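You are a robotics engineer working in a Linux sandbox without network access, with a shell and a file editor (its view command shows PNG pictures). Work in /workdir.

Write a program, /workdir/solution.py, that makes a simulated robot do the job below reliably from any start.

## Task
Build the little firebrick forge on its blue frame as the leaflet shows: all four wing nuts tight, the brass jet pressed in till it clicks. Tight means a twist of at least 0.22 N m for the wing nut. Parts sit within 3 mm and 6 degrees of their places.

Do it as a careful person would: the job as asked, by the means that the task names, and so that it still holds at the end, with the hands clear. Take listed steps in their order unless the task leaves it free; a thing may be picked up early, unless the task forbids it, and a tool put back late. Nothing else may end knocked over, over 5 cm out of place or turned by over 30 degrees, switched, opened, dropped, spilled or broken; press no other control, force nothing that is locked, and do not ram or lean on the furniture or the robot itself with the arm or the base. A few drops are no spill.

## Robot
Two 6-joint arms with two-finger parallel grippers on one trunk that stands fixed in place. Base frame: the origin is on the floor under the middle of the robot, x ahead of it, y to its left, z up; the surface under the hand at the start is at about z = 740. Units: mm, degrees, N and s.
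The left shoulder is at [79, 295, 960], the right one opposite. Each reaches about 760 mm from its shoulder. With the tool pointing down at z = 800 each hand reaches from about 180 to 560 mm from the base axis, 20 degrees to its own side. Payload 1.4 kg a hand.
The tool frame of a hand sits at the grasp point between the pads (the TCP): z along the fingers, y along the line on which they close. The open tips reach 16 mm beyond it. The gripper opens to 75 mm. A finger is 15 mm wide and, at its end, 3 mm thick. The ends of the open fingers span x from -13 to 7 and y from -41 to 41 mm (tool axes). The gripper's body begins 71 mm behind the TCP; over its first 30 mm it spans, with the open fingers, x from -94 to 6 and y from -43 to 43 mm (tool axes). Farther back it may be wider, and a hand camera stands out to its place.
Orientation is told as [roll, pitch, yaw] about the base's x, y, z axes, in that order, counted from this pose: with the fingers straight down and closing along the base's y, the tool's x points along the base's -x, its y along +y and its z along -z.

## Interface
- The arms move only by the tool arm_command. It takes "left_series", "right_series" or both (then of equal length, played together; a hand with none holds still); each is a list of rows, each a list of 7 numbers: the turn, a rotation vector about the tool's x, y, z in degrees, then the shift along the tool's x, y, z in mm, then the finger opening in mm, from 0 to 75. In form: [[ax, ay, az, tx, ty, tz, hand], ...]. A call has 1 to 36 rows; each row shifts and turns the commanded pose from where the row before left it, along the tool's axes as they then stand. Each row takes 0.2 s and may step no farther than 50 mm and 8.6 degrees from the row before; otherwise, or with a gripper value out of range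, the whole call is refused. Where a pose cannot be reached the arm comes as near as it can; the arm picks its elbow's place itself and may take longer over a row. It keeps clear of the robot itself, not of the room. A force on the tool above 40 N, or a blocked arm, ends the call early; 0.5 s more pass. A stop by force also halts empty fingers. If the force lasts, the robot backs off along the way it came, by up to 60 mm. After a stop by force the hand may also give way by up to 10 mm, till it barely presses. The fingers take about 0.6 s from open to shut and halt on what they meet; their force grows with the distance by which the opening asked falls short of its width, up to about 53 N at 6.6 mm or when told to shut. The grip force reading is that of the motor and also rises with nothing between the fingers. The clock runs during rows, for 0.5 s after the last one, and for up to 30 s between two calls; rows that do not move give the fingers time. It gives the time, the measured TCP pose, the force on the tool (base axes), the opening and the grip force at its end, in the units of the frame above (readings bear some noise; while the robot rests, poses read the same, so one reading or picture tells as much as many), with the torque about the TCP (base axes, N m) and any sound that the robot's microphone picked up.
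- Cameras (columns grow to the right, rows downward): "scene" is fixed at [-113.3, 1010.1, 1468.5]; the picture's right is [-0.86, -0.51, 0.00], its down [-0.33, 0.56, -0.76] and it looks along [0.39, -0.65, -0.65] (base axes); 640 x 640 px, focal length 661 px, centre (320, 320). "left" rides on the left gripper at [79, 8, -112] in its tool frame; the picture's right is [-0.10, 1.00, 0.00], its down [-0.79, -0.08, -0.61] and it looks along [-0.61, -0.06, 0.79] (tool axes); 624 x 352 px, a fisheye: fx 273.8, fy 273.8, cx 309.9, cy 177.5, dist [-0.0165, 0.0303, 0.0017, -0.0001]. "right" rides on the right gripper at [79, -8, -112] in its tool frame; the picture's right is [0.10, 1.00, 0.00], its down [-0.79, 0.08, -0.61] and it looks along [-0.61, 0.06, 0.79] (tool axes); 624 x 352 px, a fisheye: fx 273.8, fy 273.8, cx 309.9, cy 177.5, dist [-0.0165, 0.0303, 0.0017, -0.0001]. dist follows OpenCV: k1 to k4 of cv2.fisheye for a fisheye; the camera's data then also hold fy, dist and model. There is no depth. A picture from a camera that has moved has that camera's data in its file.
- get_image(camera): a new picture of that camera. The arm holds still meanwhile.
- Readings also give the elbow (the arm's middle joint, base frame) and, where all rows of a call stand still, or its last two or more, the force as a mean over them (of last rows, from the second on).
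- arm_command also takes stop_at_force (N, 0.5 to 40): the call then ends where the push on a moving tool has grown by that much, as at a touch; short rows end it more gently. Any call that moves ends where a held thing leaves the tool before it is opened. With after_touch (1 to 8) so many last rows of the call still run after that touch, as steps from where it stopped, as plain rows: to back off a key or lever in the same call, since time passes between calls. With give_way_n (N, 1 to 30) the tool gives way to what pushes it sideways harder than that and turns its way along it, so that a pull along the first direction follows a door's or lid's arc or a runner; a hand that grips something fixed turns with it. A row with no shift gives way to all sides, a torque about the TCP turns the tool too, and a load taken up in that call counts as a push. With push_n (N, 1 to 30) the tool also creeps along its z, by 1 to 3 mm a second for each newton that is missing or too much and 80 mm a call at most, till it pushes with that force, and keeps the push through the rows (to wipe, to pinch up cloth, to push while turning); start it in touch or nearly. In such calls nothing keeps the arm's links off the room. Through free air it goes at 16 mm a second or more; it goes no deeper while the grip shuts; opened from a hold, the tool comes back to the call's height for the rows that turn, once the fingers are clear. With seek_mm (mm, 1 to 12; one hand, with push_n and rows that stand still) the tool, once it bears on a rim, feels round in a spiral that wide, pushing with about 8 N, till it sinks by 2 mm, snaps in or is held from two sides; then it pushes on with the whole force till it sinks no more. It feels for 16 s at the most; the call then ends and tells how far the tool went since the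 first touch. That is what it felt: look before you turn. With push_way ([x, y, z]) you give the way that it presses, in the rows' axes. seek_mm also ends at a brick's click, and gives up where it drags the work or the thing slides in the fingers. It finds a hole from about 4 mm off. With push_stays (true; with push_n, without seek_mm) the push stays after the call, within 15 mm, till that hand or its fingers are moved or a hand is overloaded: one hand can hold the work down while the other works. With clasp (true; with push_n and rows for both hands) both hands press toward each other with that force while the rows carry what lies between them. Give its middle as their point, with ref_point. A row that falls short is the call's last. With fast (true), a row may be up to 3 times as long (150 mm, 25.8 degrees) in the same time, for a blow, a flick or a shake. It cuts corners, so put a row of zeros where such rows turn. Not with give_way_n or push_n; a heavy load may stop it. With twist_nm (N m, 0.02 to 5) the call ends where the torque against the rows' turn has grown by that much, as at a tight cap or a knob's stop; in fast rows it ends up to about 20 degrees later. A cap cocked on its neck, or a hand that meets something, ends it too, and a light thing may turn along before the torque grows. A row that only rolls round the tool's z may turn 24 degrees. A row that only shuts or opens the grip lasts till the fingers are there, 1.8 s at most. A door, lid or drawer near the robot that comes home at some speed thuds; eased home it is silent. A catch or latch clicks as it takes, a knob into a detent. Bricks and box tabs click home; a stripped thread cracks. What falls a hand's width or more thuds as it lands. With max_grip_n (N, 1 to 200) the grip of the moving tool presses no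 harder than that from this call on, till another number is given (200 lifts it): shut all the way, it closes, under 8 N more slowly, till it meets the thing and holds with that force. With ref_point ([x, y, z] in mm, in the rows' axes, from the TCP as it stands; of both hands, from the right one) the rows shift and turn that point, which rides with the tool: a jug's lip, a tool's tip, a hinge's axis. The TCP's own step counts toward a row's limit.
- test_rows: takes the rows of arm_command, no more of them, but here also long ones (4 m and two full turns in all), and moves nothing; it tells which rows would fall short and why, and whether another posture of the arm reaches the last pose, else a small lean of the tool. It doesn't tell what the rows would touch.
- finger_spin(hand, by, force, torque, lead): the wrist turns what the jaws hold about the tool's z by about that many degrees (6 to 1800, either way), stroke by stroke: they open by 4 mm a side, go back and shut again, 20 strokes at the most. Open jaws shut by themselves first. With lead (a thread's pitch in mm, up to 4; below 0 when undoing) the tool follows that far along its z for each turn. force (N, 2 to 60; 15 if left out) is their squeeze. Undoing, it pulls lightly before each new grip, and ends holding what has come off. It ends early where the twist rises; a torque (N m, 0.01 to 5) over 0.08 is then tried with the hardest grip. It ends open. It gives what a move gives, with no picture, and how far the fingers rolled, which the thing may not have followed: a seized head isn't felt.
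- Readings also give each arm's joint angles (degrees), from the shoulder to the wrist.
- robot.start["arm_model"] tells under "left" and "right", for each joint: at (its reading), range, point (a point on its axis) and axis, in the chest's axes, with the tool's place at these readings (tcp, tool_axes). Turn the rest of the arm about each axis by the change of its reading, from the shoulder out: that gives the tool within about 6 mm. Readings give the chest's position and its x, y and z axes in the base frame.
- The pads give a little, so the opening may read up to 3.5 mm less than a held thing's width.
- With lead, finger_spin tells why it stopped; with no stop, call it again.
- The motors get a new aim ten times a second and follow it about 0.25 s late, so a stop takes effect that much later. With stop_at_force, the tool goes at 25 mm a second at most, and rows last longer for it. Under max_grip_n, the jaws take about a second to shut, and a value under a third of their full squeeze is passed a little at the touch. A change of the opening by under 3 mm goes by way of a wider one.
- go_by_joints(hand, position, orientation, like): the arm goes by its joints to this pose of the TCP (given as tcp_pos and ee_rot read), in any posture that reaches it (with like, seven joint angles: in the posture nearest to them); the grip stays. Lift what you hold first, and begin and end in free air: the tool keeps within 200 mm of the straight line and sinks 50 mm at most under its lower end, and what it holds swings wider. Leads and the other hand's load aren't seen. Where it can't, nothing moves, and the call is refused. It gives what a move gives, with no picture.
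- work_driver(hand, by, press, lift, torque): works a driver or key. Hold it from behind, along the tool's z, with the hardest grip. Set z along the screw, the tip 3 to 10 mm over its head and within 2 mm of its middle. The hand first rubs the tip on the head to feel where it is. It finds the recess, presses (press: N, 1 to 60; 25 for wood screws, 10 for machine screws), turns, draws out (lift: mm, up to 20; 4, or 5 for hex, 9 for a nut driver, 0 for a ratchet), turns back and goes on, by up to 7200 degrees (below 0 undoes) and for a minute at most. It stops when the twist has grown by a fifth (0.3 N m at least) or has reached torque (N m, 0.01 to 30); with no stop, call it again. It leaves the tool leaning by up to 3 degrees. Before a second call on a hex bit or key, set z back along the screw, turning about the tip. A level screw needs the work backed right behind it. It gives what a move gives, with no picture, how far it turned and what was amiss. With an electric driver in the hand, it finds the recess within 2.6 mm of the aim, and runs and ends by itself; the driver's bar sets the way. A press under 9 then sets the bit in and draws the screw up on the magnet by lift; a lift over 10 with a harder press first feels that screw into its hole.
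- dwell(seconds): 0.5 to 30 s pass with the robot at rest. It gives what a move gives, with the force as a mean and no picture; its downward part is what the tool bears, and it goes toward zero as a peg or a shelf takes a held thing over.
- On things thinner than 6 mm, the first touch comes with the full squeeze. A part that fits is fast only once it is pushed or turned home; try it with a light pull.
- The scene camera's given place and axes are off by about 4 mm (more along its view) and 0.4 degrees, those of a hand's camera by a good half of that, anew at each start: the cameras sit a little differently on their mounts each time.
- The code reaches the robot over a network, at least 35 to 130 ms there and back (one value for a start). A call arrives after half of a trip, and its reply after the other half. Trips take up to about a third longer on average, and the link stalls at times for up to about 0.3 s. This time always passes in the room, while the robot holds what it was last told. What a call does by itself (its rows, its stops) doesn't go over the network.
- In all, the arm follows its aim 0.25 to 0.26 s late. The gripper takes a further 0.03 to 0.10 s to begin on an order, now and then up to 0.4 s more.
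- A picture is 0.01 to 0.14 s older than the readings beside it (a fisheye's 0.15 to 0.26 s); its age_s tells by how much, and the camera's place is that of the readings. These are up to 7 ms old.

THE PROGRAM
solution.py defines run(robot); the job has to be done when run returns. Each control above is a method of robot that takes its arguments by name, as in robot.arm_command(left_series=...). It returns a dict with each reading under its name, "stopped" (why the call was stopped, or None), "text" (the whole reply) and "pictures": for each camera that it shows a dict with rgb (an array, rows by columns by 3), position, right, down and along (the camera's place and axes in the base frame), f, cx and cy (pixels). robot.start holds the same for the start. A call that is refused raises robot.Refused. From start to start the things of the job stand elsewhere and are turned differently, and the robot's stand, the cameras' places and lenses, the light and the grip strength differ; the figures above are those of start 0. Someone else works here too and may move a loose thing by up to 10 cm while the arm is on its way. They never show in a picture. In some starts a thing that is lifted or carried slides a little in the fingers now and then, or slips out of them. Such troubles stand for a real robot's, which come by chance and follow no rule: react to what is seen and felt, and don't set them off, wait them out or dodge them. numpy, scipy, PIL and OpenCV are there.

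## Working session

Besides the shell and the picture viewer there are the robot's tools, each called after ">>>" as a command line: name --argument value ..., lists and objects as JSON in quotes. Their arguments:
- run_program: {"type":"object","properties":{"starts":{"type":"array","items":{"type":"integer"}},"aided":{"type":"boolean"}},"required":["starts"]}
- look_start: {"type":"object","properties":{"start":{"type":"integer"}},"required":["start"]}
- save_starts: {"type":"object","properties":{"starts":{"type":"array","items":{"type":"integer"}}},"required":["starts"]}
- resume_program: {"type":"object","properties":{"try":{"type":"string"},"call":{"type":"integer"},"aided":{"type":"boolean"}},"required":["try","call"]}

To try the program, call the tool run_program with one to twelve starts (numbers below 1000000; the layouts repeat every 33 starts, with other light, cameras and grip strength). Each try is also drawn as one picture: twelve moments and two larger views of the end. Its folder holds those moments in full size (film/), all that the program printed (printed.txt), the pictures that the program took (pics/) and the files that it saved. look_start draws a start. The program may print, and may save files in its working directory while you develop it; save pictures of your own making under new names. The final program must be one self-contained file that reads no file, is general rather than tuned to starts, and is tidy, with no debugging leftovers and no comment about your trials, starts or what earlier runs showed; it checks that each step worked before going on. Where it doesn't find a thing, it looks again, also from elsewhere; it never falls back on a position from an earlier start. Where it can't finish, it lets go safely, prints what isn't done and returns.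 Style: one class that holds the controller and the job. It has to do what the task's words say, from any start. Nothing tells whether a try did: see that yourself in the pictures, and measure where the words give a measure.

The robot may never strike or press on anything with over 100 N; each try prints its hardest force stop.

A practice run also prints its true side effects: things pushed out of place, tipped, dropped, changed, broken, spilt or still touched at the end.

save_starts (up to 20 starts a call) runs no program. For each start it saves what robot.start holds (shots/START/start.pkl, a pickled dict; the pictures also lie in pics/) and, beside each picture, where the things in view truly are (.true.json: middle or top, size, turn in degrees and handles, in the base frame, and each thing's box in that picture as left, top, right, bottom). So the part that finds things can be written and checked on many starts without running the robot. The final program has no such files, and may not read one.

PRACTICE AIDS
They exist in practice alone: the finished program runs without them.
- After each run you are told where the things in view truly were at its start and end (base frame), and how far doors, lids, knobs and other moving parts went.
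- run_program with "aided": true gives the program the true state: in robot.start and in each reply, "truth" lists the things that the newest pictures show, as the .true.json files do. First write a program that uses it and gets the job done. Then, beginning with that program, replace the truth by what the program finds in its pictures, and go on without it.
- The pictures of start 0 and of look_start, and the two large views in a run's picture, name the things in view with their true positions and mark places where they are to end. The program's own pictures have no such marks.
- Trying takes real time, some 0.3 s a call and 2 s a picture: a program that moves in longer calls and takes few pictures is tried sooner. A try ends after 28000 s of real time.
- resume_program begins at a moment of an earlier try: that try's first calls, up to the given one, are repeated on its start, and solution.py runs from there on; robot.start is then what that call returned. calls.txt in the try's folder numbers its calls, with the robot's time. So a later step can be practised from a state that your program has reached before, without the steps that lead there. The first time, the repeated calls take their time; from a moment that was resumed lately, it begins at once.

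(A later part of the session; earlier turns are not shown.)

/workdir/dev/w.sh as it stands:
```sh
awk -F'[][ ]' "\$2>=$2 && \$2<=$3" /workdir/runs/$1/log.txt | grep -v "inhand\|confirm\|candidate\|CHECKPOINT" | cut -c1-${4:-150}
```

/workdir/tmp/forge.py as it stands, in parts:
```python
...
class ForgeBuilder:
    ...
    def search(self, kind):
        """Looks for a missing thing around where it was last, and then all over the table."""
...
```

```bash
cd /workdir; sh dev/w.sh 049_start158 1190 1250 150 | grep -v "settle" | sed 's/  */ /g' | head -60; grep -h "inhand" runs/049_start158/log.txt | awk -F'[][ ]' '$2>=1195 && $2<=1225'
```

```text
[1190 2127] tighten 5 13.00 [-0.2 -0.7 0.1 -0.4 -0.2 -3. ] 0.55 0.41
[1193 2129] see frame 156 0.59 0.67
[1193 2129] nut [ 82. -55.4 151.1] 0.67
[1195 2134] DONE nut [-0.3 -0.4 -6.5]
[1195 2134] FETCH nozzle 20.75 [11, 9]
[1195 2134] PICK nozzle right [296.4 -40.1 787.7] tilt 60 [ 3. 5.3 38.3] [ 41.4 27.8 158.1 -63.5 15.6 11.8]
[1197 2139] see frame 162 0.76 0.64 ~ flat! 53 0.59 0.30 nozzle 296 0.69 0.67
[1200 2142] see frame 150 0.72 0.68 nozzle 240 0.69 0.54
[1204 2147] grip 29.90
[1206 2148] see frame 163 0.79 0.66 ~ flat! 108 0.62 0.24 nozzle 277 0.74 0.58
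[1206 2148] BRING [425.3 16.5 858. ] [ 43. 16.8 125.7 -22.7 -7.6 -2.2]
[1207 2152] excess [ 0.3 0.5 -0.8 -2. -0.5 -0.3]
[1208 2153] then [ 0.3 0.5 -0.8 -2. -0.5 -0.3]
[1209 2153] see frame 89 0.52 0.95 ~ flat! 56 0.37 0.85 ~ bored! 102 0.37 0.82 nozzle 275 0.79 0.87
[1211 2156] see frame 59 0.65 0.84 bored 63 0.70 0.35 nozzle 233 0.77 0.97
[1211 2156] peck 20.70 [-0.1 0.6] -> [ 3.8 -3.6 14.2] [-0.7 -0.3 0. ] [0.1 0.8 0.4 0.3 0. 0. ] ray [-0.5 0.8 -0.2]
[1213 2159] see frame 52 0.63 0.69 bored 24 0.91 0.82 nozzle 222 0.74 0.97
[1213 2159] peck 20.70 [-2.6 3. ] -> [ 6.1 -3.7 8.8] [-1.6 -1.3 0. ] [ 0.1 0.6 0.4 -0.7 0.3 0. ] ray [-0.5 0.8 -0.2]
[1215 2162] see frame 54 0.67 0.62 long! 38 0.29 0.01 bored 19 0.82 0.81 ? nozzle 171 0.76 0.93
[1215 2162] peck 20.70 [-6.1 4.7] -> [1. 2. 6.4] [4.1 3. 0. ] [ 0.1 0.5 0.1 -1.1 0.3 -0.1] ray [-0.5 0.8 -0.2]
[1217 2164] see frame 51 0.58 0.69 ~ flat! 62 0.46 0.92 ~ bored 61 0.68 0.77 nozzle 191 0.70 0.96
[1217 2164] peck -2 [-6.1 4.7] -> [ -4. -11.3 2.9] [ 0.3 -0.6 -0. ] [ 0.2 2.6 0.5 0.4 0.7 -0.5] ray [-0.5 0.8 -0.3]
[1219 2168] see frame 45 0.51 0.94 ~ flat! 76 0.53 0.96 bored 149 0.67 0.80 nozzle 177 0.81 0.97
[1219 2168] peck 20.70 [-5.8 4.1] -> [ -0.4 -12.8 11.2] [-3.6 -3. -0. ] [ 0. 0.6 0.5 -0. 0.5 -0.4] ray [-0.5 0.8 -0.3]
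[1221 2171] see frame 50 0.61 0.80 ~ flat! 63 0.58 0.93 bored 72 0.63 0.71 nozzle 170 0.83 0.96
[1221 2171] peck 20.70 [-6.3 6.5] -> [ -1.6 -13.6 7.7] [-1.6 -1.4 -0. ] [ 0.1 0.6 0.3 -0.8 0.1 -0.1] ray [-0.5 0.8 -0.3]
[1223 2174] see frame 55 0.65 0.79 ~ flat! 62 0.62 0.95 bored 68 0.68 0.75 nozzle 168 0.82 0.96
[1223 2174] peck 20.70 [-4.5 6.3] -> [ -0.9 -14.2 8.2] [-1.4 -1.3 -0. ] [ 0. 0.5 0.2 -0.3 0.4 -0. ] ray [-0.5 0.8 -0.3]
[1225 2177] see ~ frame! 83 0.47 0.90 ~ flat! 63 0.60 0.92 bored 74 0.58 0.70 nozzle 168 0.82 0.96
[1225 2177] peck 20.70 [-4.4 7.3] -> [ -1.6 -14.5 8.1] [-1.6 -1.3 0. ] [-0.1 0.6 0.3 -0.6 0.3 0. ] ray [-0.5 0.8 -0.3]
[1225 2177] SETBACK part 16, nozzle the nozzle does not go into its place
[1228 2179] see frame 257 0.75 0.75
[1231 2182] see frame 98 0.61 0.69 ~ nozzle 218 0.77 0.88
[1231 2182] BRING [440.6 16.7 858.1] [ 41.3 18.6 120.9 -17.4 -5.6 -0.9]
[1232 2183] excess [-0.2 0.6 0.3 -1.8 0.1 0.4]
[1233 2184] then [-0.2 0.6 0.3 -1.8 0.1 0.4]
[1234 2184] see frame 116 0.68 0.56 bored 270 0.68 0.85 nozzle 216 0.76 0.89
[1236 2187] see frame 79 0.60 0.94 bored 159 0.64 0.74 nozzle 216 0.78 0.91
[1236 2187] peck 20.70 [ 1.6 15.9] -> [-2.2 3.4 23.7] [0.3 0.4 0. ] [-0. 1.5 0.9 0.4 0. 0.1] ray [-0.5 0.8 -0.2]
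[1238 2190] see frame 82 0.62 0.97 bored 157 0.66 0.70 nozzle 215 0.77 0.92
[1238 2190] peck 20.70 [ 2.6 14. ] -> [-0.6 1.4 23.5] [0.3 0.2 0. ] [-0. 1.5 0.9 0.3 0.2 -0.1] ray [-0.5 0.8 -0.2]
[1240 2193] see frame 77 0.59 0.98 bored 159 0.64 0.64 nozzle 216 0.79 0.92
[1240 2193] peck 20.70 [ 3.1 12.7] -> [-0.4 -0.7 23.4] [ 0.4 0.3 -0. ] [-0.1 1.5 0.7 0.5 0.2 0. ] ray [-0.6 0.8 -0.2]
[1242 2196] see frame 78 0.62 0.96 bored 160 0.61 0.69 nozzle 217 0.78 0.89
[1242 2196] peck 20.70 [ 3.7 13.7] -> [-1.2 0.1 23.4] [0.3 0.3 0. ] [-0.3 1.5 0.8 0.4 0.3 0. ] ray [-0.6 0.8 -0.2]
[1244 2198] see frame 82 0.60 0.96 bored 161 0.62 0.67 nozzle 214 0.76 0.91
[1244 2198] peck 20.70 [ 3.7 13.4] -> [-0.8 0.1 23.5] [ 0.4 0.4 -0. ] [-0.2 1.4 0.8 0.6 0.3 0.1] ray [-0.6 0.8 -0.2]
[1246 2201] see frame 88 0.56 0.95 bored 156 0.60 0.68 nozzle 217 0.78 0.89
[1246 2201] peck 20.70 [ 4.9 13. ] -> [ 0. -0.6 23.3] [0.3 0.2 0. ] [-0.2 1.5 1. 0.2 0.3 0.1] ray [-0.6 0.8 -0.2]
[1248 2204] see frame 89 0.57 0.96 bored 155 0.63 0.67 nozzle 218 0.76 0.90
[1248 2204] peck 20.70 [ 4.5 14.3] -> [-0.6 0.3 23.3] [ 0.3 0.4 -0. ] [-0.1 1.6 0.8 0.4 0.1 0.1] ray [-0.6 0.8 -0.2]
[1250 2207] see frame 84 0.56 0.95 bored 156 0.61 0.65 nozzle 217 0.78 0.90
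[1250 2207] peck 20.70 [ 4.6 13.1] -> [-0.3 0.2 23.3] [0.3 0.3 0. ] [-0.1 1.4 1. 0.3 0.3 0.2] ray [-0.6 0.8 -0.2]
[1206 2148]   inhand [ 0.  -0.1  0.  -1.5  0.3  0.1]
[1209 2153]   inhand [-0. -0.  0.  0. -0. -0.]
[1211 2156]   inhand [-0.  -0.1  0.  -0.  -0.  -0. ]
[1213 2159]   inhand [-0.  -0.1  0.  -0.  -0.  -0. ]
[1215 2162]   inhand [ 2.9  6.9  2.7  7.5 -2.9  0.1]
[1217 2164]   inhand [-0.2 -0.2 -0.4 -0.3 -0.  -0. ]
[1219 2168]   inhand [-0.8 -2.1 -1.4 -3.2  1.5 -0.2]
[1221 2171]   inhand [ 0.3  0.1 -0.7 -0.  -0.1 -0.3]
[1223 2174]   inhand [-0. -0.  0. -0.  0. -0.]
[1225 2177]   inhand [-0. -0.  0. -0. -0. -0.]
```

```bash
cd /workdir; python dev/ov.py 049_start158 1 2 1205 1209 1217 1240
```

```text
(no output)
```

View /workdir/tmp/m.png

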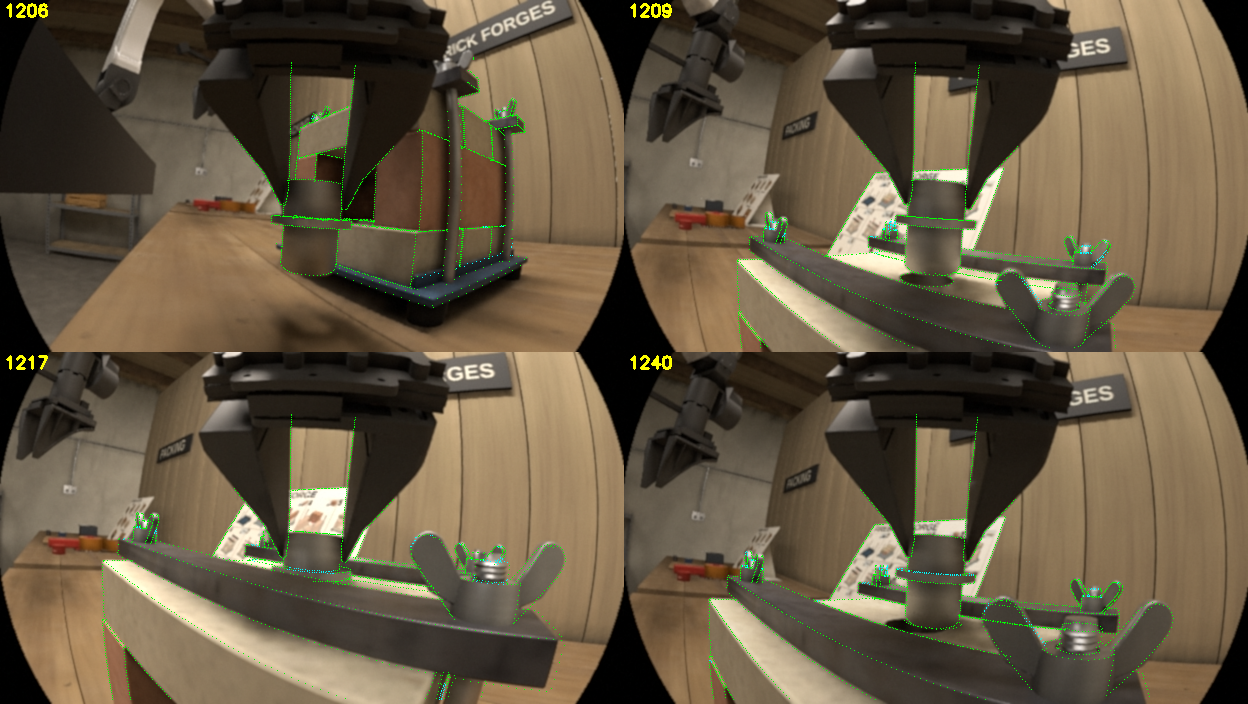

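```bash
cd /workdir; grep -h "jet" runs/049_start160/log.txt | awk -F'[][ ]' '$2<=935' | cut -c1-120 | sed 's/  */ /g' | tail -8; sh dev/w.sh 049_start160 933 1052 170 | grep -v "settle" | sed 's/  */ /g' | head -70
```

```text
[21 21] candidate jet [ 202. -160.] 0.00 0.73
[21 21] confirm jet [ 202. -160.] 0.86
[935 1683] released 65.10
[936 1683] see frame 13 0.84 0.98 bored 116 0.86 0.97 bell 325 0.83 0.95 pipe 40 0.83 0.40 nozzle 199 0.77 0.85
[936 1683] PUT bell [-1.6 1.5 0.6] [ 0.2 -0.1 -0. ] 0.83
[936 1683] DONE bell [-1.1 0.3 0.6]
[936 1683] FETCH jet -inf [7, 7]
[936 1683] PARK jet [230. 55.] 19.57 0.01 -> 0.00
[936 1683] PICK jet left [ 200.5 -160.3 776.7] tilt 0 [-2. 0. 20.] [-68.6 61.2 58.7 58.4 -1.5 68.1]
[938 1694] excess [ 0. 1.6 -1.9 1.1 -0.3 0.4]
[939 1695] then [-0. 1.2 -1.3 0.9 -0.2 0.1]
[940 1695] see frame 46 0.91 0.96 ~ jet! 86 0.13 0.00
[940 1695] SETBACK part 19, jet the jet is not where it was
[943 1697] see frame 49 0.89 0.96 ~ jet! 87 0.12 0.00
[946 1698] see
[946 1698] LOST jet 4 [ 201.9 -160.3 740.2]
[948 1702] see frame 34 0.82 0.97 ~ jet 117 0.88 1.00
[948 1702] FETCH jet -inf [7, 7]
[948 1702] PARK jet [230. 55.] 18.55 0.01 -> 0.00
[948 1702] PICK jet left [ 199.5 -160.6 776.7] tilt 0 [-2. -0. 20.] [-68.7 61.1 58.9 58.3 -1.5 68.3]
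[950 1706] see frame 49 0.89 0.97 ~ jet! 78 0.20 0.01
[950 1706] SETBACK part 19, jet the jet is not where it was
[953 1708] see frame 49 0.90 0.95
[956 1710] see
[956 1710] SEARCH jet [ 201. -160.5 740. ]
[959 1719] see frame 150 0.69 0.74
[959 1719] SEARCH jet [ 201. -160.5 740. ]
[961 1722] see frame 128 0.69 0.80
[961 1722] best jet [ 203. -164.5 740. ] 0.00 0.58 17
[961 1722] FOUND jet [ 202.4 -160.1 740. ] 0.00 0.77 27
[964 1735] see frame 42 0.61 0.69 jet 92 0.85 1.00
[964 1735] FETCH jet -inf [7, 7]
[964 1735] PARK jet [230. 55.] 19.67 0.01 -> 0.00
[964 1735] PICK jet left [ 201. -160.5 776.5] tilt 0 [-2. -0. 20.] [-68.6 61.5 58.2 58.7 -1.5 67.2]
[966 1740] see frame 49 0.90 0.99 ~ jet! 88 0.16 0.01
[966 1740] SETBACK part 19, jet the jet is not where it was
[969 1742] see frame 50 0.91 1.00
[972 1744] see
[972 1744] SEARCH jet [ 202.4 -160.5 740. ]
[974 1750] see
[974 1750] SEARCH jet [ 202.4 -160.5 740. ]
[978 1762] see frame 167 0.62 0.69
[978 1762] FOUND jet [ 202.1 -159.9 740. ] 0.00 0.82 17
[980 1766] see frame 171 0.62 0.75 ~ jet 73 0.89 0.91
[980 1766] FETCH jet -inf [7, 7]
[980 1766] PARK jet [230. 55.] 19.67 0.00 -> 0.00
[980 1766] PICK jet left [ 201.1 -160.4 776.5] tilt 0 [-2. 0. 20.] [-68.6 61.5 58.3 58.6 -1.5 67.4]
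[983 1775] see frame 49 0.90 0.96 jet 89 0.48 0.21
[986 1778] see ~ frame! 45 0.23 0.16 ~ rest! 166 0.16 0.00
[988 1781] grip 14.60
[990 1783] see frame 49 0.90 0.92 ? jet 81 0.63 0.08
[990 1783] BRING [230. 55. 740.] [-60.2 34.7 111.8 37.5 1.1 -21.1]
[992 1788] see frame 164 0.82 0.74 jet 85 0.77 0.76
[995 1792] see frame 160 0.81 0.75 jet 90 0.79 0.77
[998 1796] released 30.80
[999 1796] see frame 159 0.74 0.64 ~ nozzle! 106 0.52 0.77 jet 88 0.84 0.98
[999 1796] FETCH jet 24.97 [7, 7]
[999 1796] PICK jet left [230.5 65.1 776.2] tilt 44 [ 2.7 -1. 23.9] [-40.4 14.5 151.9 -14.3 -38. -51.7]
[1001 1799] see frame 182 0.87 0.82 ~ jet 148 0.83 0.95
[1003 1801] see frame 183 0.84 0.76 jet 157 0.77 0.67
[1009 1807] grip 14.60
[1011 1809] see frame 182 0.86 0.83 jet 116 0.72 0.74
[1011 1809] BRING [396.5 -11.8 988.3] [-40.5 1.3 108.2 15.4 -8.9 -6. ]
[1013 1814] see bell 312 0.80 1.00 pipe 16 0.67 0.01 jet 130 0.74 0.61
[1015 1816] see frame 23 0.76 0.98 bored 27 0.80 0.70 bell 330 0.84 0.99 ~ pipe 38 0.80 0.68 ? jet 107 0.74 0.38
[1015 1816] peck 9.80 [ 0.7 -0.5] -> [6.8 9.3 6.7] [ 14.3 -17.5 0. ] [-0.1 0.4 0.4 -0.2 -0.1 0.3] ray [ 0.8 0.6 -0.2]
[1017 1820] see frame 15 0.88 0.98 bored 145 0.52 0.92 bell 282 0.83 1.00 pipe 52 0.82 0.52 jet 98 0.70 0.48 ~ nozzle 164 0.85 0.86
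[1017 1820] peck 9.80 [-3.6 -5.9] -> [-8.9 1.6 5.3] [-0.8 0.1 -0. ] [-0.2 -0.1 0.1 -0. 0.2 0.2] ray [ 0.7 0.5 -0.5]
[1019 1823] see frame 16 0.86 0.96 bored 163 0.56 0.85 ~ bell 269 0.75 0.98 ~ pipe 47 0.79 0.42 jet 98 0.73 0.45 nozzle 161 0.83 0.84
[1019 1823] peck 9.80 [ 1.8 -6.9] -> [ 2.4 -14.9 1.7] [-0.9 0.6 0. ] [-0.2 -0.3 -0.2 0.1 0.4 0.2] ray [ 0.7 0.5 -0.5]
[1021 1826] see frame 21 0.87 0.98 bored 120 0.53 0.88 bell 311 0.84 0.98 pipe 72 0.55 0.34 jet 116 0.75 0.52 nozzle 46 0.83 0.85
[1021 1826] peck 9.80 [0.7 2.6] -> [ 4.2 2.5 11. ] [ 0.3 -0.5 -0. ] [-0.1 0.2 0.5 0.6 0.2 -0.1] ray [ 0.7 0.5 -0.5]
```

```bash
cd /workdir; python dev/ov.py 049_start160 1 2 940 1013 1015 1019; sh dev/w.sh 049_start160 1022 1060 150 | grep -v "settle" | sed 's/  */ /g' | grep -v " see" | head -30
```

```text
[1023 1829] peck 9.80 [-2.5 0.8] -> [ 1.6 -0.7 11.3] [ 0.2 -0.5 0. ] [-0.1 0.3 0.6 0.4 0.2 -0.1] ray [ 0.7 0.5 -0.5]
[1025 1831] peck 9.80 [-2.7 1. ] -> [-2.5 -7.4 0.7] [-1.2 0.8 -0. ] [-0.1 -0.3 -0.2 -0.2 0.3 -0. ] ray [ 0.7 0.5 -0.5]
[1027 1834] peck 9.80 [-1.6 6.2] -> [ 1.2 7.1 11.2] [ 0.4 -0.5 -0. ] [-0.1 0.3 0.4 0.6 0.1 -0.2] ray [ 0.7 0.5 -0.5]
[1029 1837] peck 9.80 [-2.6 1. ] -> [-3.6 1.4 11. ] [ 0.4 -0.4 0. ] [-0.2 0.1 0.8 0.5 0.2 0.1] ray [ 0.7 0.5 -0.5]
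[1031 1840] peck 9.80 [0.5 0.7] -> [ 2.1 5.5 11.3] [ 0.5 -0.5 -0. ] [-0.2 0.2 0.5 0.6 0.1 0.2] ray [ 0.7 0.5 -0.5]
[1033 1843] peck 9.80 [-1.9 -2.4] -> [-3.8 -5.4 2.1] [-1.1 0.7 -0. ] [-0.3 -0.2 -0.1 -0.2 0.3 0.1] ray [ 0.7 0.5 -0.5]
[1035 1846] peck 9.80 [ 1.1 -0.1] -> [ 1.1 -3.6 11.5] [ 0.5 -0.5 0. ] [-0.2 0.2 0.5 0.6 0.1 0.1] ray [ 0.7 0.5 -0.5]
[1037 1848] peck 9.80 [0.5 3.3] -> [5. 5.9 3. ] [-0.5 0.3 -0. ] [-0.1 -0.4 0. 0.5 0.1 -0. ] ray [ 0.7 0.5 -0.5]
[1039 1851] peck 9.80 [-3.4 -1.1] -> [-2.4 -2.3 3.5] [-0.9 0.6 0. ] [-0.2 -0.3 0.3 -0.3 0.4 0.1] ray [ 0.7 0.5 -0.5]
[1041 1853] peck -2 [-3.4 -1.1] -> [-3.4 -1.8 -1.5] [ 0.1 -0.2 -0. ] [-0.1 0.3 1. 0.3 0.4 -0.1] ray [ 0.7 0.5 -0.5]
[1043 1855] peck -1 [0.5 0.3] -> [-3. -4.7 -1.5] [-1.2 0.6 -0. ] [-0.3 1.9 1.3 0.9 0.5 0.2] ray [ 0.7 0.5 -0.5]
[1048 1861] SETBACK part 19, jet the jet is not in the hand
[1055 1866] LOST jet 10 [401.4 -12.7 975. ]
[1055 1866] SEARCH jet [401.9 -13.1 740. ]
[1057 1869] SEARCH jet [401.9 -13.1 740. ]
[1059 1873] best jet [0. 0. 0.] 0.00 0 0
[1059 1873] best jet [0. 0. 0.] 0.00 0 0
[1059 1873] SEARCH jet [491.9 -13.1 740. ]
```

View /workdir/tmp/m.png

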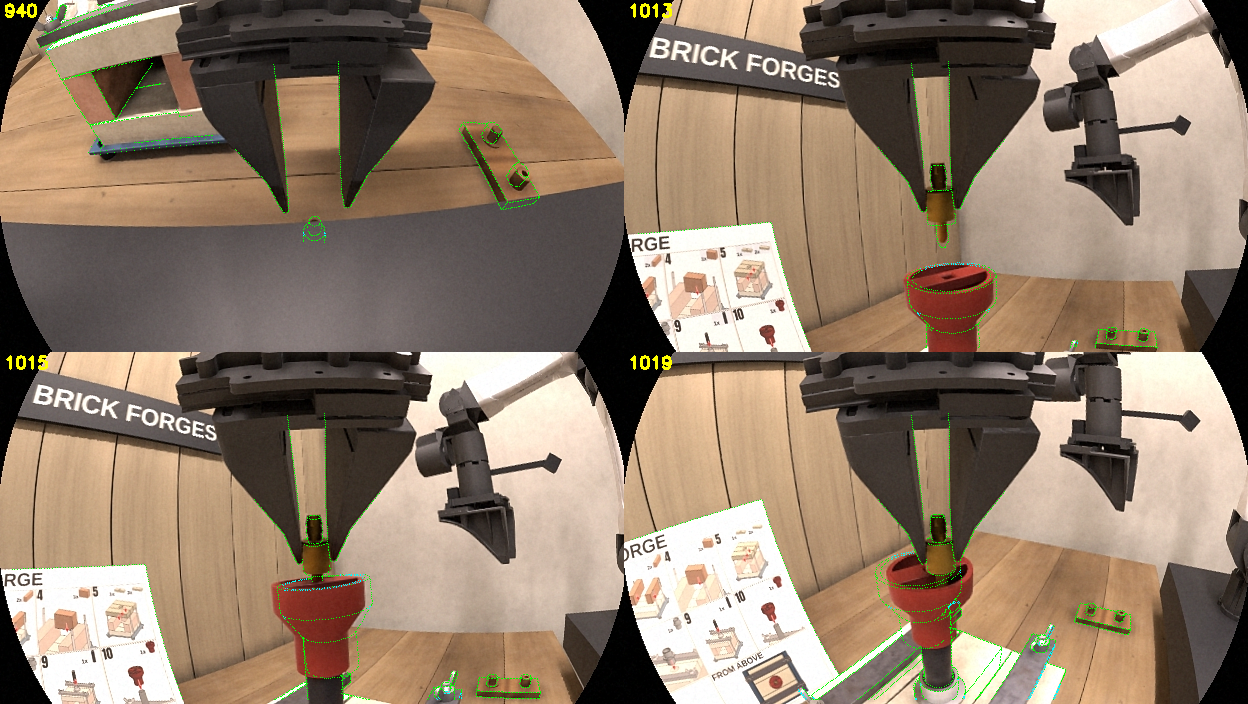

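```bash
cd /workdir; cat > dev/pk.py <<'E'
# pk.py RUNPREFIX: pecks per part
import sys,glob,re
for f in sorted(glob.glob(f'/workdir/runs/{sys.argv[1]}*/log.txt')):
    o=[];n=0;c=0;q=0;tilt='';ex=[]
    for l in open(f):
        if ' PICK ' in l: tilt=re.search(r'tilt (\S+)',l).group(1); n=c=q=0
        if ' peck ' in l:
            n+=1; c+=' peck -1 ' in l
        if ' see' in l and n and '?' in l: q+=1
        if ' PUT ' in l: o.append('%s%d%s%s%s'%(l.split()[3][:3],n,'c%d'%c if c else '','?%d'%q if q else '','@'+tilt if l.split()[3] in('nozzle','pipe','bell','jet') or n>12 else '')); n=c=q=0
    print(f.split('/')[-2][-8:],' '.join(o))
E
python dev/pk.py 047; python dev/pk.py 049
```

```text
start102 fla4 fla3 fla2 lon1 lon2 sho5 fla1 bor1 fla1 bar2 bar2 nut1 nut2 nut1 nut4 noz2@20 pip3@20 bel2@28 jet2@28
start105 fla3 fla3 fla2 lon1 lon2 sho5 fla2 bor3 fla1 bar3 bar2 nut2 nut3 nut20@14 nut3 noz3?1@28 pip2@20 bel2@36 jet2@28
start110 fla3 fla2 fla3 lon3 lon3 sho12 sho2 fla1 bor1 fla2 bar2 bar2 nut1 nut1 nut1 nut2 noz5@28 pip2@20 bel9@28 jet2@28
start113 fla4 fla1 fla2 lon1 lon1 lon2 sho7 fla2 bor2 fla2 bar3 bar2 nut3 nut1 nut12?2 nut1 noz2@20 pip2@28 bel3@28 jet2@28
start119 fla4 fla1 fla2 lon3 lon3 sho2 fla1 bor2 fla1 bar2 bar3 nut1 nut2 nut2 nut2 noz2@36 pip2@20 bel14@28 jet3@28
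start127 fla2 fla2 fla3 lon2 lon1 sho2 fla3 bor1 fla3 bar3 bar2 nut1 nut1 nut1 nut1 noz3@28 pip2@20 bel2@28
start139 fla11 fla2 fla1 lon1 lon1 sho5 sho2 fla4 fla1 bor1 fla1 bar4 bar2 nut1 nut1 nut9 nut42@30 noz4c2?2@52 pip5c3@28 bel3@36 jet4c2@52
start141 fla4 fla1 fla2 lon2 lon2 lon2 sho6 fla3 bor1 fla1 bar2 bar3 nut2 nut2 nut1 nut1 noz5c2@20 pip8c5@20 bel4@28 jet4@28
start142 fla4 fla2 fla2 lon1 lon1 sho2 fla1 bor1 fla1 bar2 bar2 nut4 nut4 nut1 nut1 noz4c1@20 pip8c5@28 bel3@28 jet2@36
start148 fla2 fla2 fla3 lon1 lon1 sho2 fla1 bor1 fla1 bar2 bar2 nut2 nut1 nut1 nut4 noz5c3@10 pip8c5@20 bel3@44 jet4c2@52
start151 fla1 fla1 fla2 lon1 lon1 sho3 fla1 bor1 fla1 bar3 bar2 nut2 nut4 nut1 nut2 noz4c2?2@20 pip7c5@28 bel4@28 jet3c1@36
start158 fla2 fla2 fla2 lon1 lon1 sho5 fla1 bor1 fla4 bar4 bar3 nut3 nut1 nut3 nut1
start160 fla4 fla2 fla3 lon2 lon1 sho5 fla1 bor1 fla1 bar2 bar5 nut1 nut3 nut1 nut2 noz4c2?3@20 pip6c4@20 bel4@28
start162 fla2 fla1 fla2 fla1 fla1 fla10 lon3 lon2 lon1 sho12 sho4 fla3 bor1 fla1 bar2 bar2 nut1 nut1 nut2 nut1 noz4c2?2@20 pip7c5@20 bel3@28 jet2@27
start163 fla13@1
start165 fla2 fla1 fla2 lon1 lon1 sho4 sho3 fla1 bor1 fla1 bar3 bar2 nut1 nut2 nut1 nut1 noz7c5?2@52 pip2@20
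start166 fla3 fla2 fla2 lon2 lon2 sho3 fla1 bor2 fla1 bar2 bar3 nut4 nut1 nut2 nut1 noz10c5@20 pip4c1@20 bel8@28 jet3@28
start170 fla2
```

```bash
cd /workdir; grep -h "SITE\|frame off" runs/04[79]_*/log.txt | sed 's/  */ /g' | cut -c1-130; sh dev/w.sh 049_start162 21 185 130 | grep -v "settle\| see\|peck\|excess\|then" | sed 's/  */ /g' | tail -22
```

```text
[21 21] SITE [380. 40.] -90.00 ['long', 'bar']
[96 154] frame off [ 2.8 -15.3 0. ] [-0. -0. 1.5]
[22 22] SITE [410. 0.] -90.00 ['bar']
[62 101] frame off [ -9.9 -10.4 0. ] [-0. -0. 1.8]
[21 20] SITE [378. 10.] -180.00 ['bar', 'bar']
[101 150] frame off [17. -2.9 0. ] [0. 0. 3.]
[21 21] SITE [420. 20.] -90.00 ['long']
[98 157] frame off [ 1.3 -7.9 0. ] [-0. -0. 1.3]
[21 22] SITE [380. -10.] 171.94 ['bar', 'bar']
[75 133] frame off [ 6.8 -0.4 0. ] [ 0. -0. -2.8]
[21 22] SITE [400. -10.] -90.00 []
[73 122] frame off [ 2.2 -5.5 0. ] [ 0. 0. -0.7]
[21 22] SITE [430. 30.] -90.00 []
[61 104] frame off [ -1.8 -10.2 0. ] [ 0. -0. 1.6]
[21 21] SITE [420. -0.] -90.00 []
[72 119] frame off [-3.5 -3.8 0. ] [-0. -0. 0.9]
[21 22] SITE [401. 60.] -90.00 ['bar', 'bar', 'nozzle', 'nut']
[126 198] SITE [401. 30.] -90.00 ['bar']
[140 213] SITE [401. 30.] -90.00 ['bar']
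[176 263] frame off [-49. 29.6 0. ] [ 0. -0. 0.8]
[185 274] SITE [401. 30.] -90.00 []
[199 300] frame off [ 2.5 -5.5 0. ] [ 0. -0. -0.5]
[21 22] SITE [380. 40.] -180.00 ['long', 'short', 'bar', 'nozzle']
[153 236] frame off [13.9 0.4 0. ] [0. 0. 0.3]
[21 22] SITE [410. 50.] 90.00 []
[69 118] SITE [410. 50.] 90.00 []
[114 191] frame off [-3.4 10.6 0. ] [0. 0. 1.]
[21 22] SITE [440. 20.] -90.00 ['long', 'nut']
[100 175] frame off [ -0.3 -11. 0. ] [ 0. -0. 1.5]
[21 21] SITE [400. -10.] -90.00 []
[108 180] frame off [ 1.4 -2.2 0. ] [ 0. 0. -0.2]
[22 21] SITE [350. 60.] -90.00 ['bar', 'nut']
[121 198] frame off [ -0.5 -11.1 0. ] [-0. 0. 1.3]
[21 21] SITE [400. 60.] -90.00 ['long', 'nut']
[47 79] SITE [400. 50.] -90.00 ['long', 'nut']
[236 342] frame off [ -2.9 -10. 0. ] [ 0. -0. 1.6]
[23 23] SITE [420. 20.] -90.00 ['long', 'jet', 'nut']
[120 187] frame off [ 3.5 -15.8 0. ] [ 0. -0. 1.]
[21 21] SITE [410. -20.] -90.00 ['bar']
[95 148] frame off [ 0.6 -7.8 0. ] [ 0. 0. -0.7]
[38 88] SITE [440. 30.] 90.00 ['long', 'bell']
[64 146] SITE [440. 30.] 90.00 ['bell', 'long']
[173 311] frame off [-3.3 11.3 0. ] [0. 0. 1.6]
[121 198] PICK flat left [490.1 309.8 778.9] tilt 1 [-25.9 0. 22.6] [ 0.8 50.6 78.6 46.1 0.7 -1.8]
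[128 209] grip 54.50
[130 211] BRING [393.6 62.3 760. ] [-39.1 39.8 93.5 42.8 -0.4 -51.2]
[142 231] released 70.60
[143 231] PUT flat [-0.6 -1. -0.5] [-0.2 -0.5 -0.1] 0.89
[143 231] DONE flat [-1. -0.9 -0. ]
[143 231] FETCH flat 19.00 [39, 38]
[143 231] PICK flat left [544.8 405.2 773.1] tilt 10 [-12.7 -0. 17. ] [12.1 57.3 66.4 42.5 0.3 -5. ]
[149 242] grip 54.70
[151 244] BRING [326.8 60.4 760.2] [-44.4 27.5 114.3 27.7 -6.6 -45.5]
[159 258] released 62.60
[160 258] PUT flat [-0.7 -3.1 -0.1] [-0.3 -0.7 -0.1] 0.91
[160 258] DONE flat [ -1. -14.3 -0. ]
[160 258] FETCH flat 19.45 [33, 31]
[160 258] PICK flat left [304.1 397.6 773.3] tilt 10 [12.7 -0. 17. ] [ 20.8 15.2 140.1 12.1 -3.6 -29.2]
[167 269] grip 54.70
[169 270] BRING [258.8 58.1 760.3] [-53.6 20.2 126.4 22.4 -5.5 -36.5]
[180 290] released 59.50
[181 290] PUT flat [ 0.3 -1.9 -0. ] [ 0.2 -0.6 0.1] 0.91
[181 290] PUSH flat 1 25.22 left -inf tilt 26 [-64.3 50.2 85.4 64.5 10.1 -24.1]
[181 290] PUSH flat 1 12.25 left -inf tilt 26 [-57.5 55. 76. 68. 12.9 -30.4]
[181 290] SETBACK part 3, flat the flat brick has to be set again
```

```bash
cd /workdir; sh dev/w.sh 049_start163 21 290 130 | grep -v "settle\| see\|peck\|excess\|then\|BRING\|released" | sed 's/  */ /g' | head -50
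```

```text
[21 21] SITE [400. 60.] -90.00 ['long', 'nut']
[21 21] PARK long [508. 580.] 23.72 0.01 -> 0.00
[21 21] PICK long left [461.8 24.4 792.6] tilt 19 [11.5 -0. 36.8] [-35.3 51.6 74.3 38.8 10.4 35.1]
[40 74] SETBACK setting the frame up the hand does not get down to the long
[47 79] SITE [400. 50.] -90.00 ['long', 'nut']
[47 79] PARK long [508. 580.] 22.48 0.04 -> 0.00
[47 79] PICK long left [465.8 24.8 792.6] tilt 19 [11.5 -0. 36.8] [-35.3 51.4 74.6 38.5 10.4 35. ]
[52 89] grip 37.80
[62 105] PARK short [383. 455.] 14.45 0.05 -> 0.00
[62 105] PICK short left [556.8 -53.9 792.9] tilt 37 [-3. -0. 39.4] [-32.5 70.5 42.5 35.4 -18.7 -23.3]
[75 122] grip 37.60
[85 135] PARK nut [233. -20.] 12.48 0.00 -> 0.00
[85 135] PICK nut right [233. -20. 759.7] tilt 4 [-1.5 0. 3.2] [ 59.1 36.7 111. 29.1 -0.3 4.9]
[97 151] grip 13.40
[108 162] PARK nut [ 408. -170.] 12.55 0.00 -> 0.00
[108 162] PICK nut right [449.4 -77.6 760.1] tilt 14 [-0.1 0. 4.2] [30.5 49.7 85.6 32.8 5.3 24.4]
[117 174] grip 13.40
[128 185] PARK nut [433. 405.] 5.47 0.00 -> 0.00
[128 185] PICK nut left [638.8 102.1 759.6] tilt 38 [ 2.7 -1.6 6.2] [-20.8 69.1 54.1 20.2 8.9 14.8]
[137 201] grip 14.50
[149 217] PARK nut [ 383. -220.] 12.41 0.01 -> 0.00
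[149 217] PICK nut right [355.5 -29.3 760.2] tilt 14 [-0.1 -0. 4.2] [ 42.4 41.2 101.3 28.1 -10.4 -44.4]
[161 234] grip 13.40
[173 247] PARK bar [358. -20.] 13.15 0.02 -> 0.00
[173 247] PICK bar left [263.9 193.8 760.5] tilt 8 [0.9 0. 4. ] [-31.9 18. 141.9 15.2 -5.9 -46.9]
[180 259] grip 24.80
[191 273] RAKE bar [202.2 165. ] [41.5 0. 0. ] left 8.40 tilt 32 [-42.9 37.5 120.2 47.2 -20.8 -48.5]
[198 292] raked 36.68
[199 292] now [234.9 164.2]
[199 292] PARK bar [233. 130.] 13.41 0.02 -> 0.00
[199 292] PICK bar left [234.3 166.7 760.6] tilt 8 [0.9 0. 4. ] [-40.8 16.6 144. 13.2 -4.5 -31.4]
[206 299] grip 24.80
[225 327] carry [-1.1 2.6 -1.1] [-0.1 -2.2 0.1] [35.7, 35.5]
[228 330] grip [7.3, 7.3]
[229 332] carry [-6.6 1.5 -5.2] [-3.3 -2.7 -2.6] [7.3, 7.3]
[230 336] carry [-7.9 2. -0.6] [-1.4 -2. 1.8] [7.3, 7.3]
[231 337] carry [-12.1 3.7 7.9] [-8.6 0.6 11.2] [7.3, 7.3]
[232 339] carry [-13. 5. 2.9] [-8. 2.6 9.1] [7.6, 7.3]
[236 342] frame off [ -2.9 -10. 0. ] [ 0. -0. 1.6]
[236 342] LOST bored 2 [591.5 580.1 740. ]
[239 351] SEARCH bored [591.7 580. 740. ]
[241 353] SEARCH bored [591.7 580. 740. ]
[243 355] best bored [610.7 631.8 740. ] 0.01 0.72 4
[243 355] best bored [610.6 631.8 740. ] 0.01 0.72 8
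[243 355] SEARCH bored [681.7 580. 740. ]
[245 359] FOUND bored [611.3 632.6 740. ] 0.02 0.74 4
[248 364] FETCH flat 16.74 [8, 3]
[248 364] PICK flat left [499.7 345.8 778.9] tilt 1 [-25.9 -0. 22.6] [ 5.2 59.4 63. 57.2 1.1 2.5]
[253 372] grip 54.60
[288 422] PUT flat [2.6 0.7 1.1] [-3.5 -0.4 -0.2] 0.88
```

```bash
cd /workdir; python dev/ov.py 049_start163 1 2 190 219 235 236; sh dev/w.sh 049_start163 173 225 130 | grep "BRING\|PARK" | sed 's/  */ /g'
```

```text
[173 247] PARK bar [358. -20.] 13.15 0.02 -> 0.00
[182 261] BRING [358. -20. 740.] [-46.1 51.1 82.5 40.3 6.6 49.5]
[199 292] PARK bar [233. 130.] 13.41 0.02 -> 0.00
[208 301] BRING [233. 130. 740.] [-46.9 19.4 140. 14.3 -6. -39.1]
```

View /workdir/tmp/m.png

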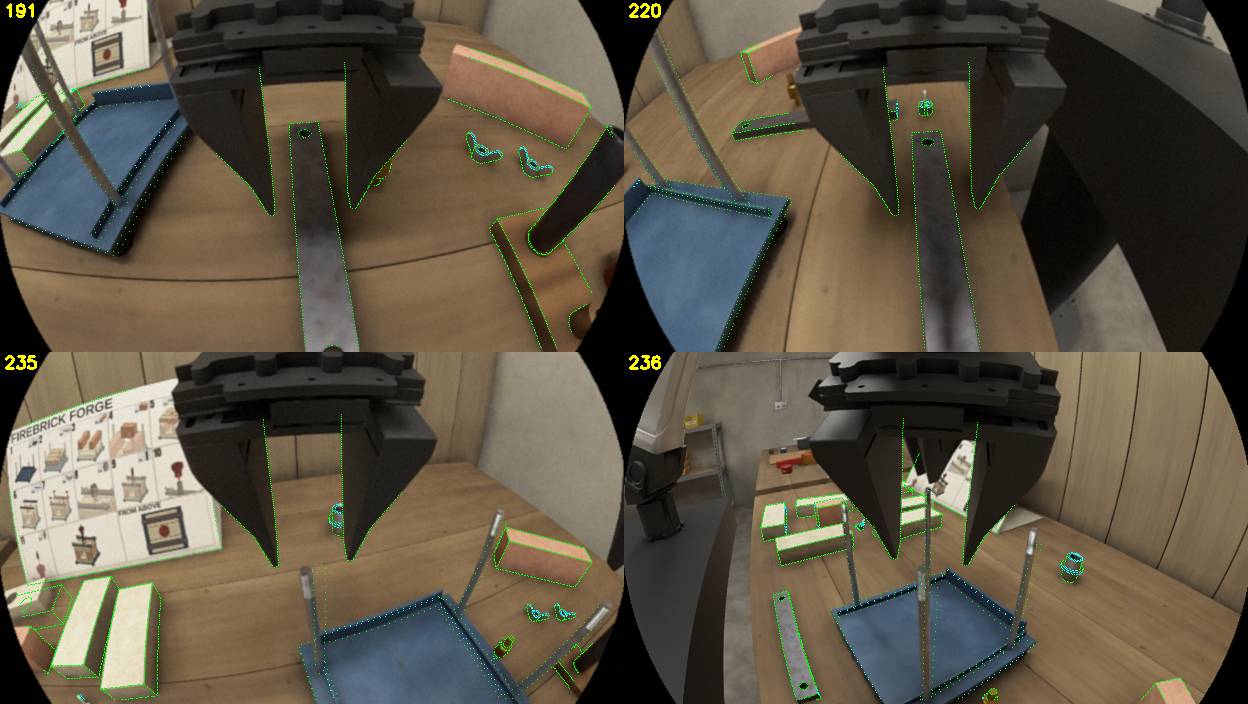

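```bash
cd /workdir; grep -h "bell" runs/049_start165/log.txt | sed 's/  */ /g' | cut -c1-140 | head -30; grep -h "CHECKPOINT" runs/049_start165/log.txt | tail -12 | head -5; cat dev/map.py | head -40; cat dev/sim.py
```

```text
[23 23] candidate bell [271. -70.] 0.00 0.73
[23 23] confirm bell [271. -70.] 0.84
[178 279] see frame 135 0.69 0.53 ~ bell! 151 0.49 0.43
[181 282] see frame 135 0.79 0.69 bell! 40 0.22 0.00 flat 247 0.87 0.96
[183 284] see frame 133 0.76 0.57 ~ bell! 58 0.46 0.30 flat 164 0.90 0.99
[185 285] see frame 135 0.79 0.61 ~ bell! 71 0.52 0.39 flat 157 0.89 0.98
[187 287] see frame 135 0.81 0.59 ~ bell! 97 0.38 0.29 flat 218 0.84 0.91 flat 216 0.85 0.96
[189 288] see frame 118 0.74 0.54 ~ bell! 124 0.37 0.23 flat 153 0.85 0.97 flat 208 0.86 0.97
[191 290] see frame 100 0.72 0.50 ~ bell! 126 0.41 0.37 flat 162 0.86 0.98 flat 207 0.85 0.97
[193 291] see frame 108 0.83 0.64 ~ bell! 159 0.41 0.41 flat 146 0.87 0.97 flat 202 0.83 0.97 flat 168 0.87 0.97
[195 293] see frame 109 0.83 0.56 ~ bell! 157 0.41 0.42 flat 161 0.86 0.97 flat 203 0.83 0.97 flat 169 0.88 0.97
[197 294] see frame 125 0.84 0.53 ~ bell! 156 0.42 0.41 flat 160 0.86 0.97 flat 201 0.83 0.97 flat 173 0.88 0.97
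[199 296] see frame 126 0.83 0.61 ~ bell! 170 0.44 0.41 flat 157 0.85 0.97 flat 201 0.82 0.97 flat 180 0.87 0.97
[201 297] see frame 141 0.83 0.53 ~ bell! 171 0.43 0.39 flat 157 0.85 0.98 flat 201 0.82 0.97 flat 182 0.88 0.97
[203 299] see frame 142 0.84 0.60 ~ bell! 165 0.39 0.42 flat 156 0.85 0.98 flat 201 0.83 0.98 flat 182 0.88 0.97
[205 300] see frame 140 0.82 0.58 ~ bell! 159 0.46 0.44 flat 158 0.84 0.98 flat 201 0.81 0.98 flat 184 0.88 0.97
[207 301] see frame 142 0.83 0.63 ~ bell! 168 0.42 0.40 flat 157 0.85 0.97 flat 200 0.81 0.97 flat 183 0.89 0.97
[209 303] see frame 142 0.80 0.56 ~ bell! 163 0.44 0.44 flat 158 0.86 0.99 flat 199 0.82 0.97 flat 185 0.89 0.97
[211 304] see frame 141 0.82 0.61 ~ bell! 165 0.40 0.41 flat 156 0.86 0.98 flat 199 0.83 0.97 flat 185 0.89 0.97
[213 306] see frame 144 0.83 0.61 ~ bell! 176 0.43 0.41 flat 157 0.86 0.98 flat 197 0.82 0.97 flat 188 0.90 0.98
[216 309] see frame 119 0.72 0.53 ~ bell! 233 0.38 0.45 flat 267 0.89 0.98
[216 309] LOST bell 19 [267.3 -74.3 740.1]
[216 309] SEARCH bell [267.3 -74.3 740. ]
[218 312] SEARCH bell [267.3 -74.3 740. ]
[220 315] candidate bell [290.3 -72.3] 0.00 0.63
[220 315] candidate bell [263.3 -99.3] 0.00 0.29
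[220 315] candidate bell [ 259.8 -102.8] 40.00 0.68
[220 315] candidate bell [311.8 -93.8] 140.00 0.65
[220 315] candidate bell [287.3 -81.3] 0.00 0.64
[220 315] candidate bell [ 263.3 -105.3] 0.00 0.33
[1100 1964] CHECKPOINT held nozzle 02:26:53 133
[1118 1985] CHECKPOINT part 17, pipe 02:28:59 135
[1129 2002] CHECKPOINT held pipe 02:29:39 137
[1137 2012] CHECKPOINT part 18, bell 02:30:17 137
[1143 2017] CHECKPOINT part 18, bell 02:30:30 138
# map.py '[layouts]' : top-down maps of the surveyed layouts (or tmp/fail_N.pkl with F=1)
import sys; sys.path.insert(0,'/workdir/dev')
from sim import *
COL=dict(frame=(200,120,30),leaflet=(200,200,200),flat=(160,200,220),bored=(90,160,200),long=(40,130,230),short=(20,90,200),bar=(120,120,120),bell=(0,0,220),nozzle=(90,90,90),pipe=(0,0,0),rest=(60,110,150),jet=(0,170,200),nut=(200,0,200))
def draw(b,title,s=.5):
    im=np.full((int(650*s),int(1300*s),3),255,np.uint8)
    P=lambda p:np.c_[(620-p[:,1])*s,(800-p[:,0])*s].round().astype(np.int32)
    t=b.table
    cv2.polylines(im,[P(np.array([(t.front,t.right),(t.back,t.right),(t.back,t.left),(t.front,t.left)]))],True,(0,120,0))
    for y in (300,-300):
        for r in (450,600): cv2.circle(im,tuple(int(v) for v in P(np.array([(60,y)]))[0]),int(r*s),(225,225,225))
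    for th in b.things:
        pts=P(apply(b.where(th),SHAPES[th.kind].hull)); cv2.fillPoly(im,[cv2.convexHull(pts)],COL[th.kind])
    cv2.putText(im,title,(4,16),0,.55,(0,0,0),1); im[-1]=0; im[:,-1]=0
    return im
if __name__=='__main__':
    ims=[]
    for n in eval(sys.argv[1]):
        b=Sim(n); 
        if os.environ.get('F')!='1': ims.append(draw(b,str(n)))
        if os.environ.get('F'): b.__dict__.update(Un(open(f'/workdir/tmp/fail_{n}.pkl','rb')).load()); ims.append(draw(b,str(n)+' fail'))
    c=int(os.environ.get('C',2))
    while len(ims)%c: ims.append(ims[0]*0)
    cv2.imwrite('/workdir/tmp/m.png',np.vstack([np.hstack(ims[i:i+c]) for i in range(0,len(ims),c)]))
# kinematic dry run of the planning: sim.py 'range(33)' [seed]
import sys; sys.path.insert(0,'/workdir/dev')
from lib import *
import json,traceback,collections
def layout(s):
    L=[]
    for f in glob.glob(f'/workdir/shots/{s}/**/*.true.json',recursive=True):
        d=json.load(open(f)); d=d if isinstance(d,list) else d['things']
        for t in d:
            k=KIND.get(t['name'],'jet' if 'jet' in t['name'] else None)
            if k is None: continue
            T=truepose(t) if k!='jet' else shift(*t['centre'][:2],740)
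            if not any(k==a and norm(T[:2,3]-B[:2,3])<5 for a,B in L): L.append((k,T))
    return L
FORMS = [PALM, CAMERA_ARM, *FINGERS.values(), *ARM_LINKS]
class Pk(pickle.Pickler):
    def persistent_id(s, o):
        if o is Record: return 'R'
        for k, f in enumerate(FORMS):
            if o is f: return k
class Un(pickle.Unpickler):
    def persistent_load(s, k): return Record if k == 'R' else FORMS[k]
class Sim(ForgeBuilder):
    def __init__(s,n,seed=0):
        st=pickle.load(open(f'/workdir/shots/{n}/start.pkl','rb')); ForgeBuilder.__init__(s,Record(start=st,Refused=KeyboardInterrupt))
        s.log=[]; s.nrows=0
        f=sorted(glob.glob(f'/workdir/runs/04[345]_start{n+66}/ck_2*.pkl'))[-1]
        s.__dict__.update(Un(open(f,'rb')).load())
        s.kit=list(s.things)
        rng=np.random.default_rng(n+100*seed)
        if seed:
            for a in s.arms: a.errors=USUAL_ERRORS+ERROR_CAUSES@rng.normal(size=30); s.refresh(a)
    def trace(s,*w):
        s.log.append(' '.join('%.1f'%x if isinstance(x,float) else str(x) for x in w))
    def play(s,orders,**k):
        for a,rows in orders.items():
            if rows[-1] is a.q: rows=[a.q+a.lag]
            a.aim=forward(a.base,rows[-1]); q=np.array(rows[-1]); a.q=q+s.load_torques(a,q)/STIFFNESS; a.lag=q-a.q
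            a.opening=max(a.grip,a.held.hold.width if a.held else 0); s.refresh(a)
        s.nrows+=max(len(r) for r in orders.values())+3
        return True
    def goto(s,a,T):
        q=s.order(a,s.posture(a,T)[0]); s.play({a:[q]})
    def settle(s,a,goal,*x,**k): s.goto(a,goal); return 0
    def anchor(s,a): pass
    def sight_nut(s,a,nut): nut.pose=shift(*nut.pose[:2,3],151)
    def turn_nut(s,*a): pass
    def click_in(s,a,p): pass
    def shove(s,a,row,half,axis,sign,goal): [setattr(r,'pose',s.built[r].pose.copy()) for r in row]; s.goto(a,goal)
    def observe(s,*a,**k): return True
    def check_grip(s,a): a.opening=a.held.hold.width
    def square_up(s,t,o): ForgeBuilder.square_up(s,t,t.hold.width)
    def sink(s,a,target,h,f): s.straight_rows(a,s.tool_for(a,target,h[-1])); s.goto(a,s.tool_for(a,target,0))
    def relax(s,a): pass
    def lose(s,t):
        P=s.where(t); c=apply(P,SHAPES[t.kind].centre); H=[HOLDS[t.kind],*FALLEN.get(t.kind,())]
        Ps=P@HOLDS[t.kind].headings if SHAPES[t.kind].period else P@turn('z',np.arange(360))
        h,P=max(((h,Q) for h in H for Q in Ps),key=lambda x:x[0].stance[2,:3]@x[1][2,:3])
        t.pose=shift(*c[:2],740)@turn('z',heading(P@inverse(h.stance)))@h.stance
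    def search(s,*a): pass
    def level(s,*a): pass
    def seat(s,a,p): s.goto(a,s.tool_for(a,s.target(p))); a.held.pose=inverse(a.tool)@s.aligned(a.held,s.target(p))
    def carry(s,*a):
        ForgeBuilder.carry(s,*a)
    def move_frame(s,site):
        p=s.play
        def play(o,**k):
            r=p(o,**k)
            for a in o: a.opening=max(a.opening,7)
            return r
        s.play=play
        try: ForgeBuilder.move_frame(s,site)
        finally: del s.play
if __name__=='__main__':
  for n in eval(sys.argv[1]):
    t0=time.time(); b=Sim(n,int(sys.argv[2]) if len(sys.argv)>2 else 0); msg='ok'
    try:
        b.prepare_site(); b.views=[Record(lens=make_lens(b.robot.start['pictures']['left']))]
        for p in b.places:
            b.build(p)
            if p.kind=='long':
                w=list(b.built)[-1]
                for d in (3,-3):
                    w.pose=shift(0,d)@w.pose
                    if not b.push(w,1): msg+=' nowallpush%d'%d; w.pose=p.pose.copy()
        b.review()
        bored=b.support('nozzle')
        for d in (3,-3):
            bored.pose=shift(d)@bored.pose
            if not b.push(bored,0): msg+=' nopush'
        for a in b.arms: b.go_home(a)
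    except Setback as e: msg=f'{e} @{[f.name for f in traceback.extract_tb(e.__traceback__)][1:]} '+[l for l in b.log if l[0]!=' '][-1][:70]
    if 'ok' not in msg[:2]: Pk(open(f'/workdir/tmp/fail_{n}.pkl','wb')).dump({k:v for k,v in b.__dict__.items() if k not in ('robot','views')})
    print(n,b.frame.pose[:2,3].round(),round(heading(b.frame.pose)),len(b.built),msg,'parks',[l.split()[1] for l in b.log if l.startswith(('PARK','RAKE'))],'turn',[l.split()[3]+'/'+l.split()[5] for l in b.log if l.startswith('TURN')],'push',[l.split()[7] if 'inf' not in l else 'X' for l in b.log if l.startswith('PUSH')],'%.0fs'%(time.time()-t0),flush=True)
    if os.environ.get('V'): print('\n'.join(l for l in b.log if l[0]!=' '))
```

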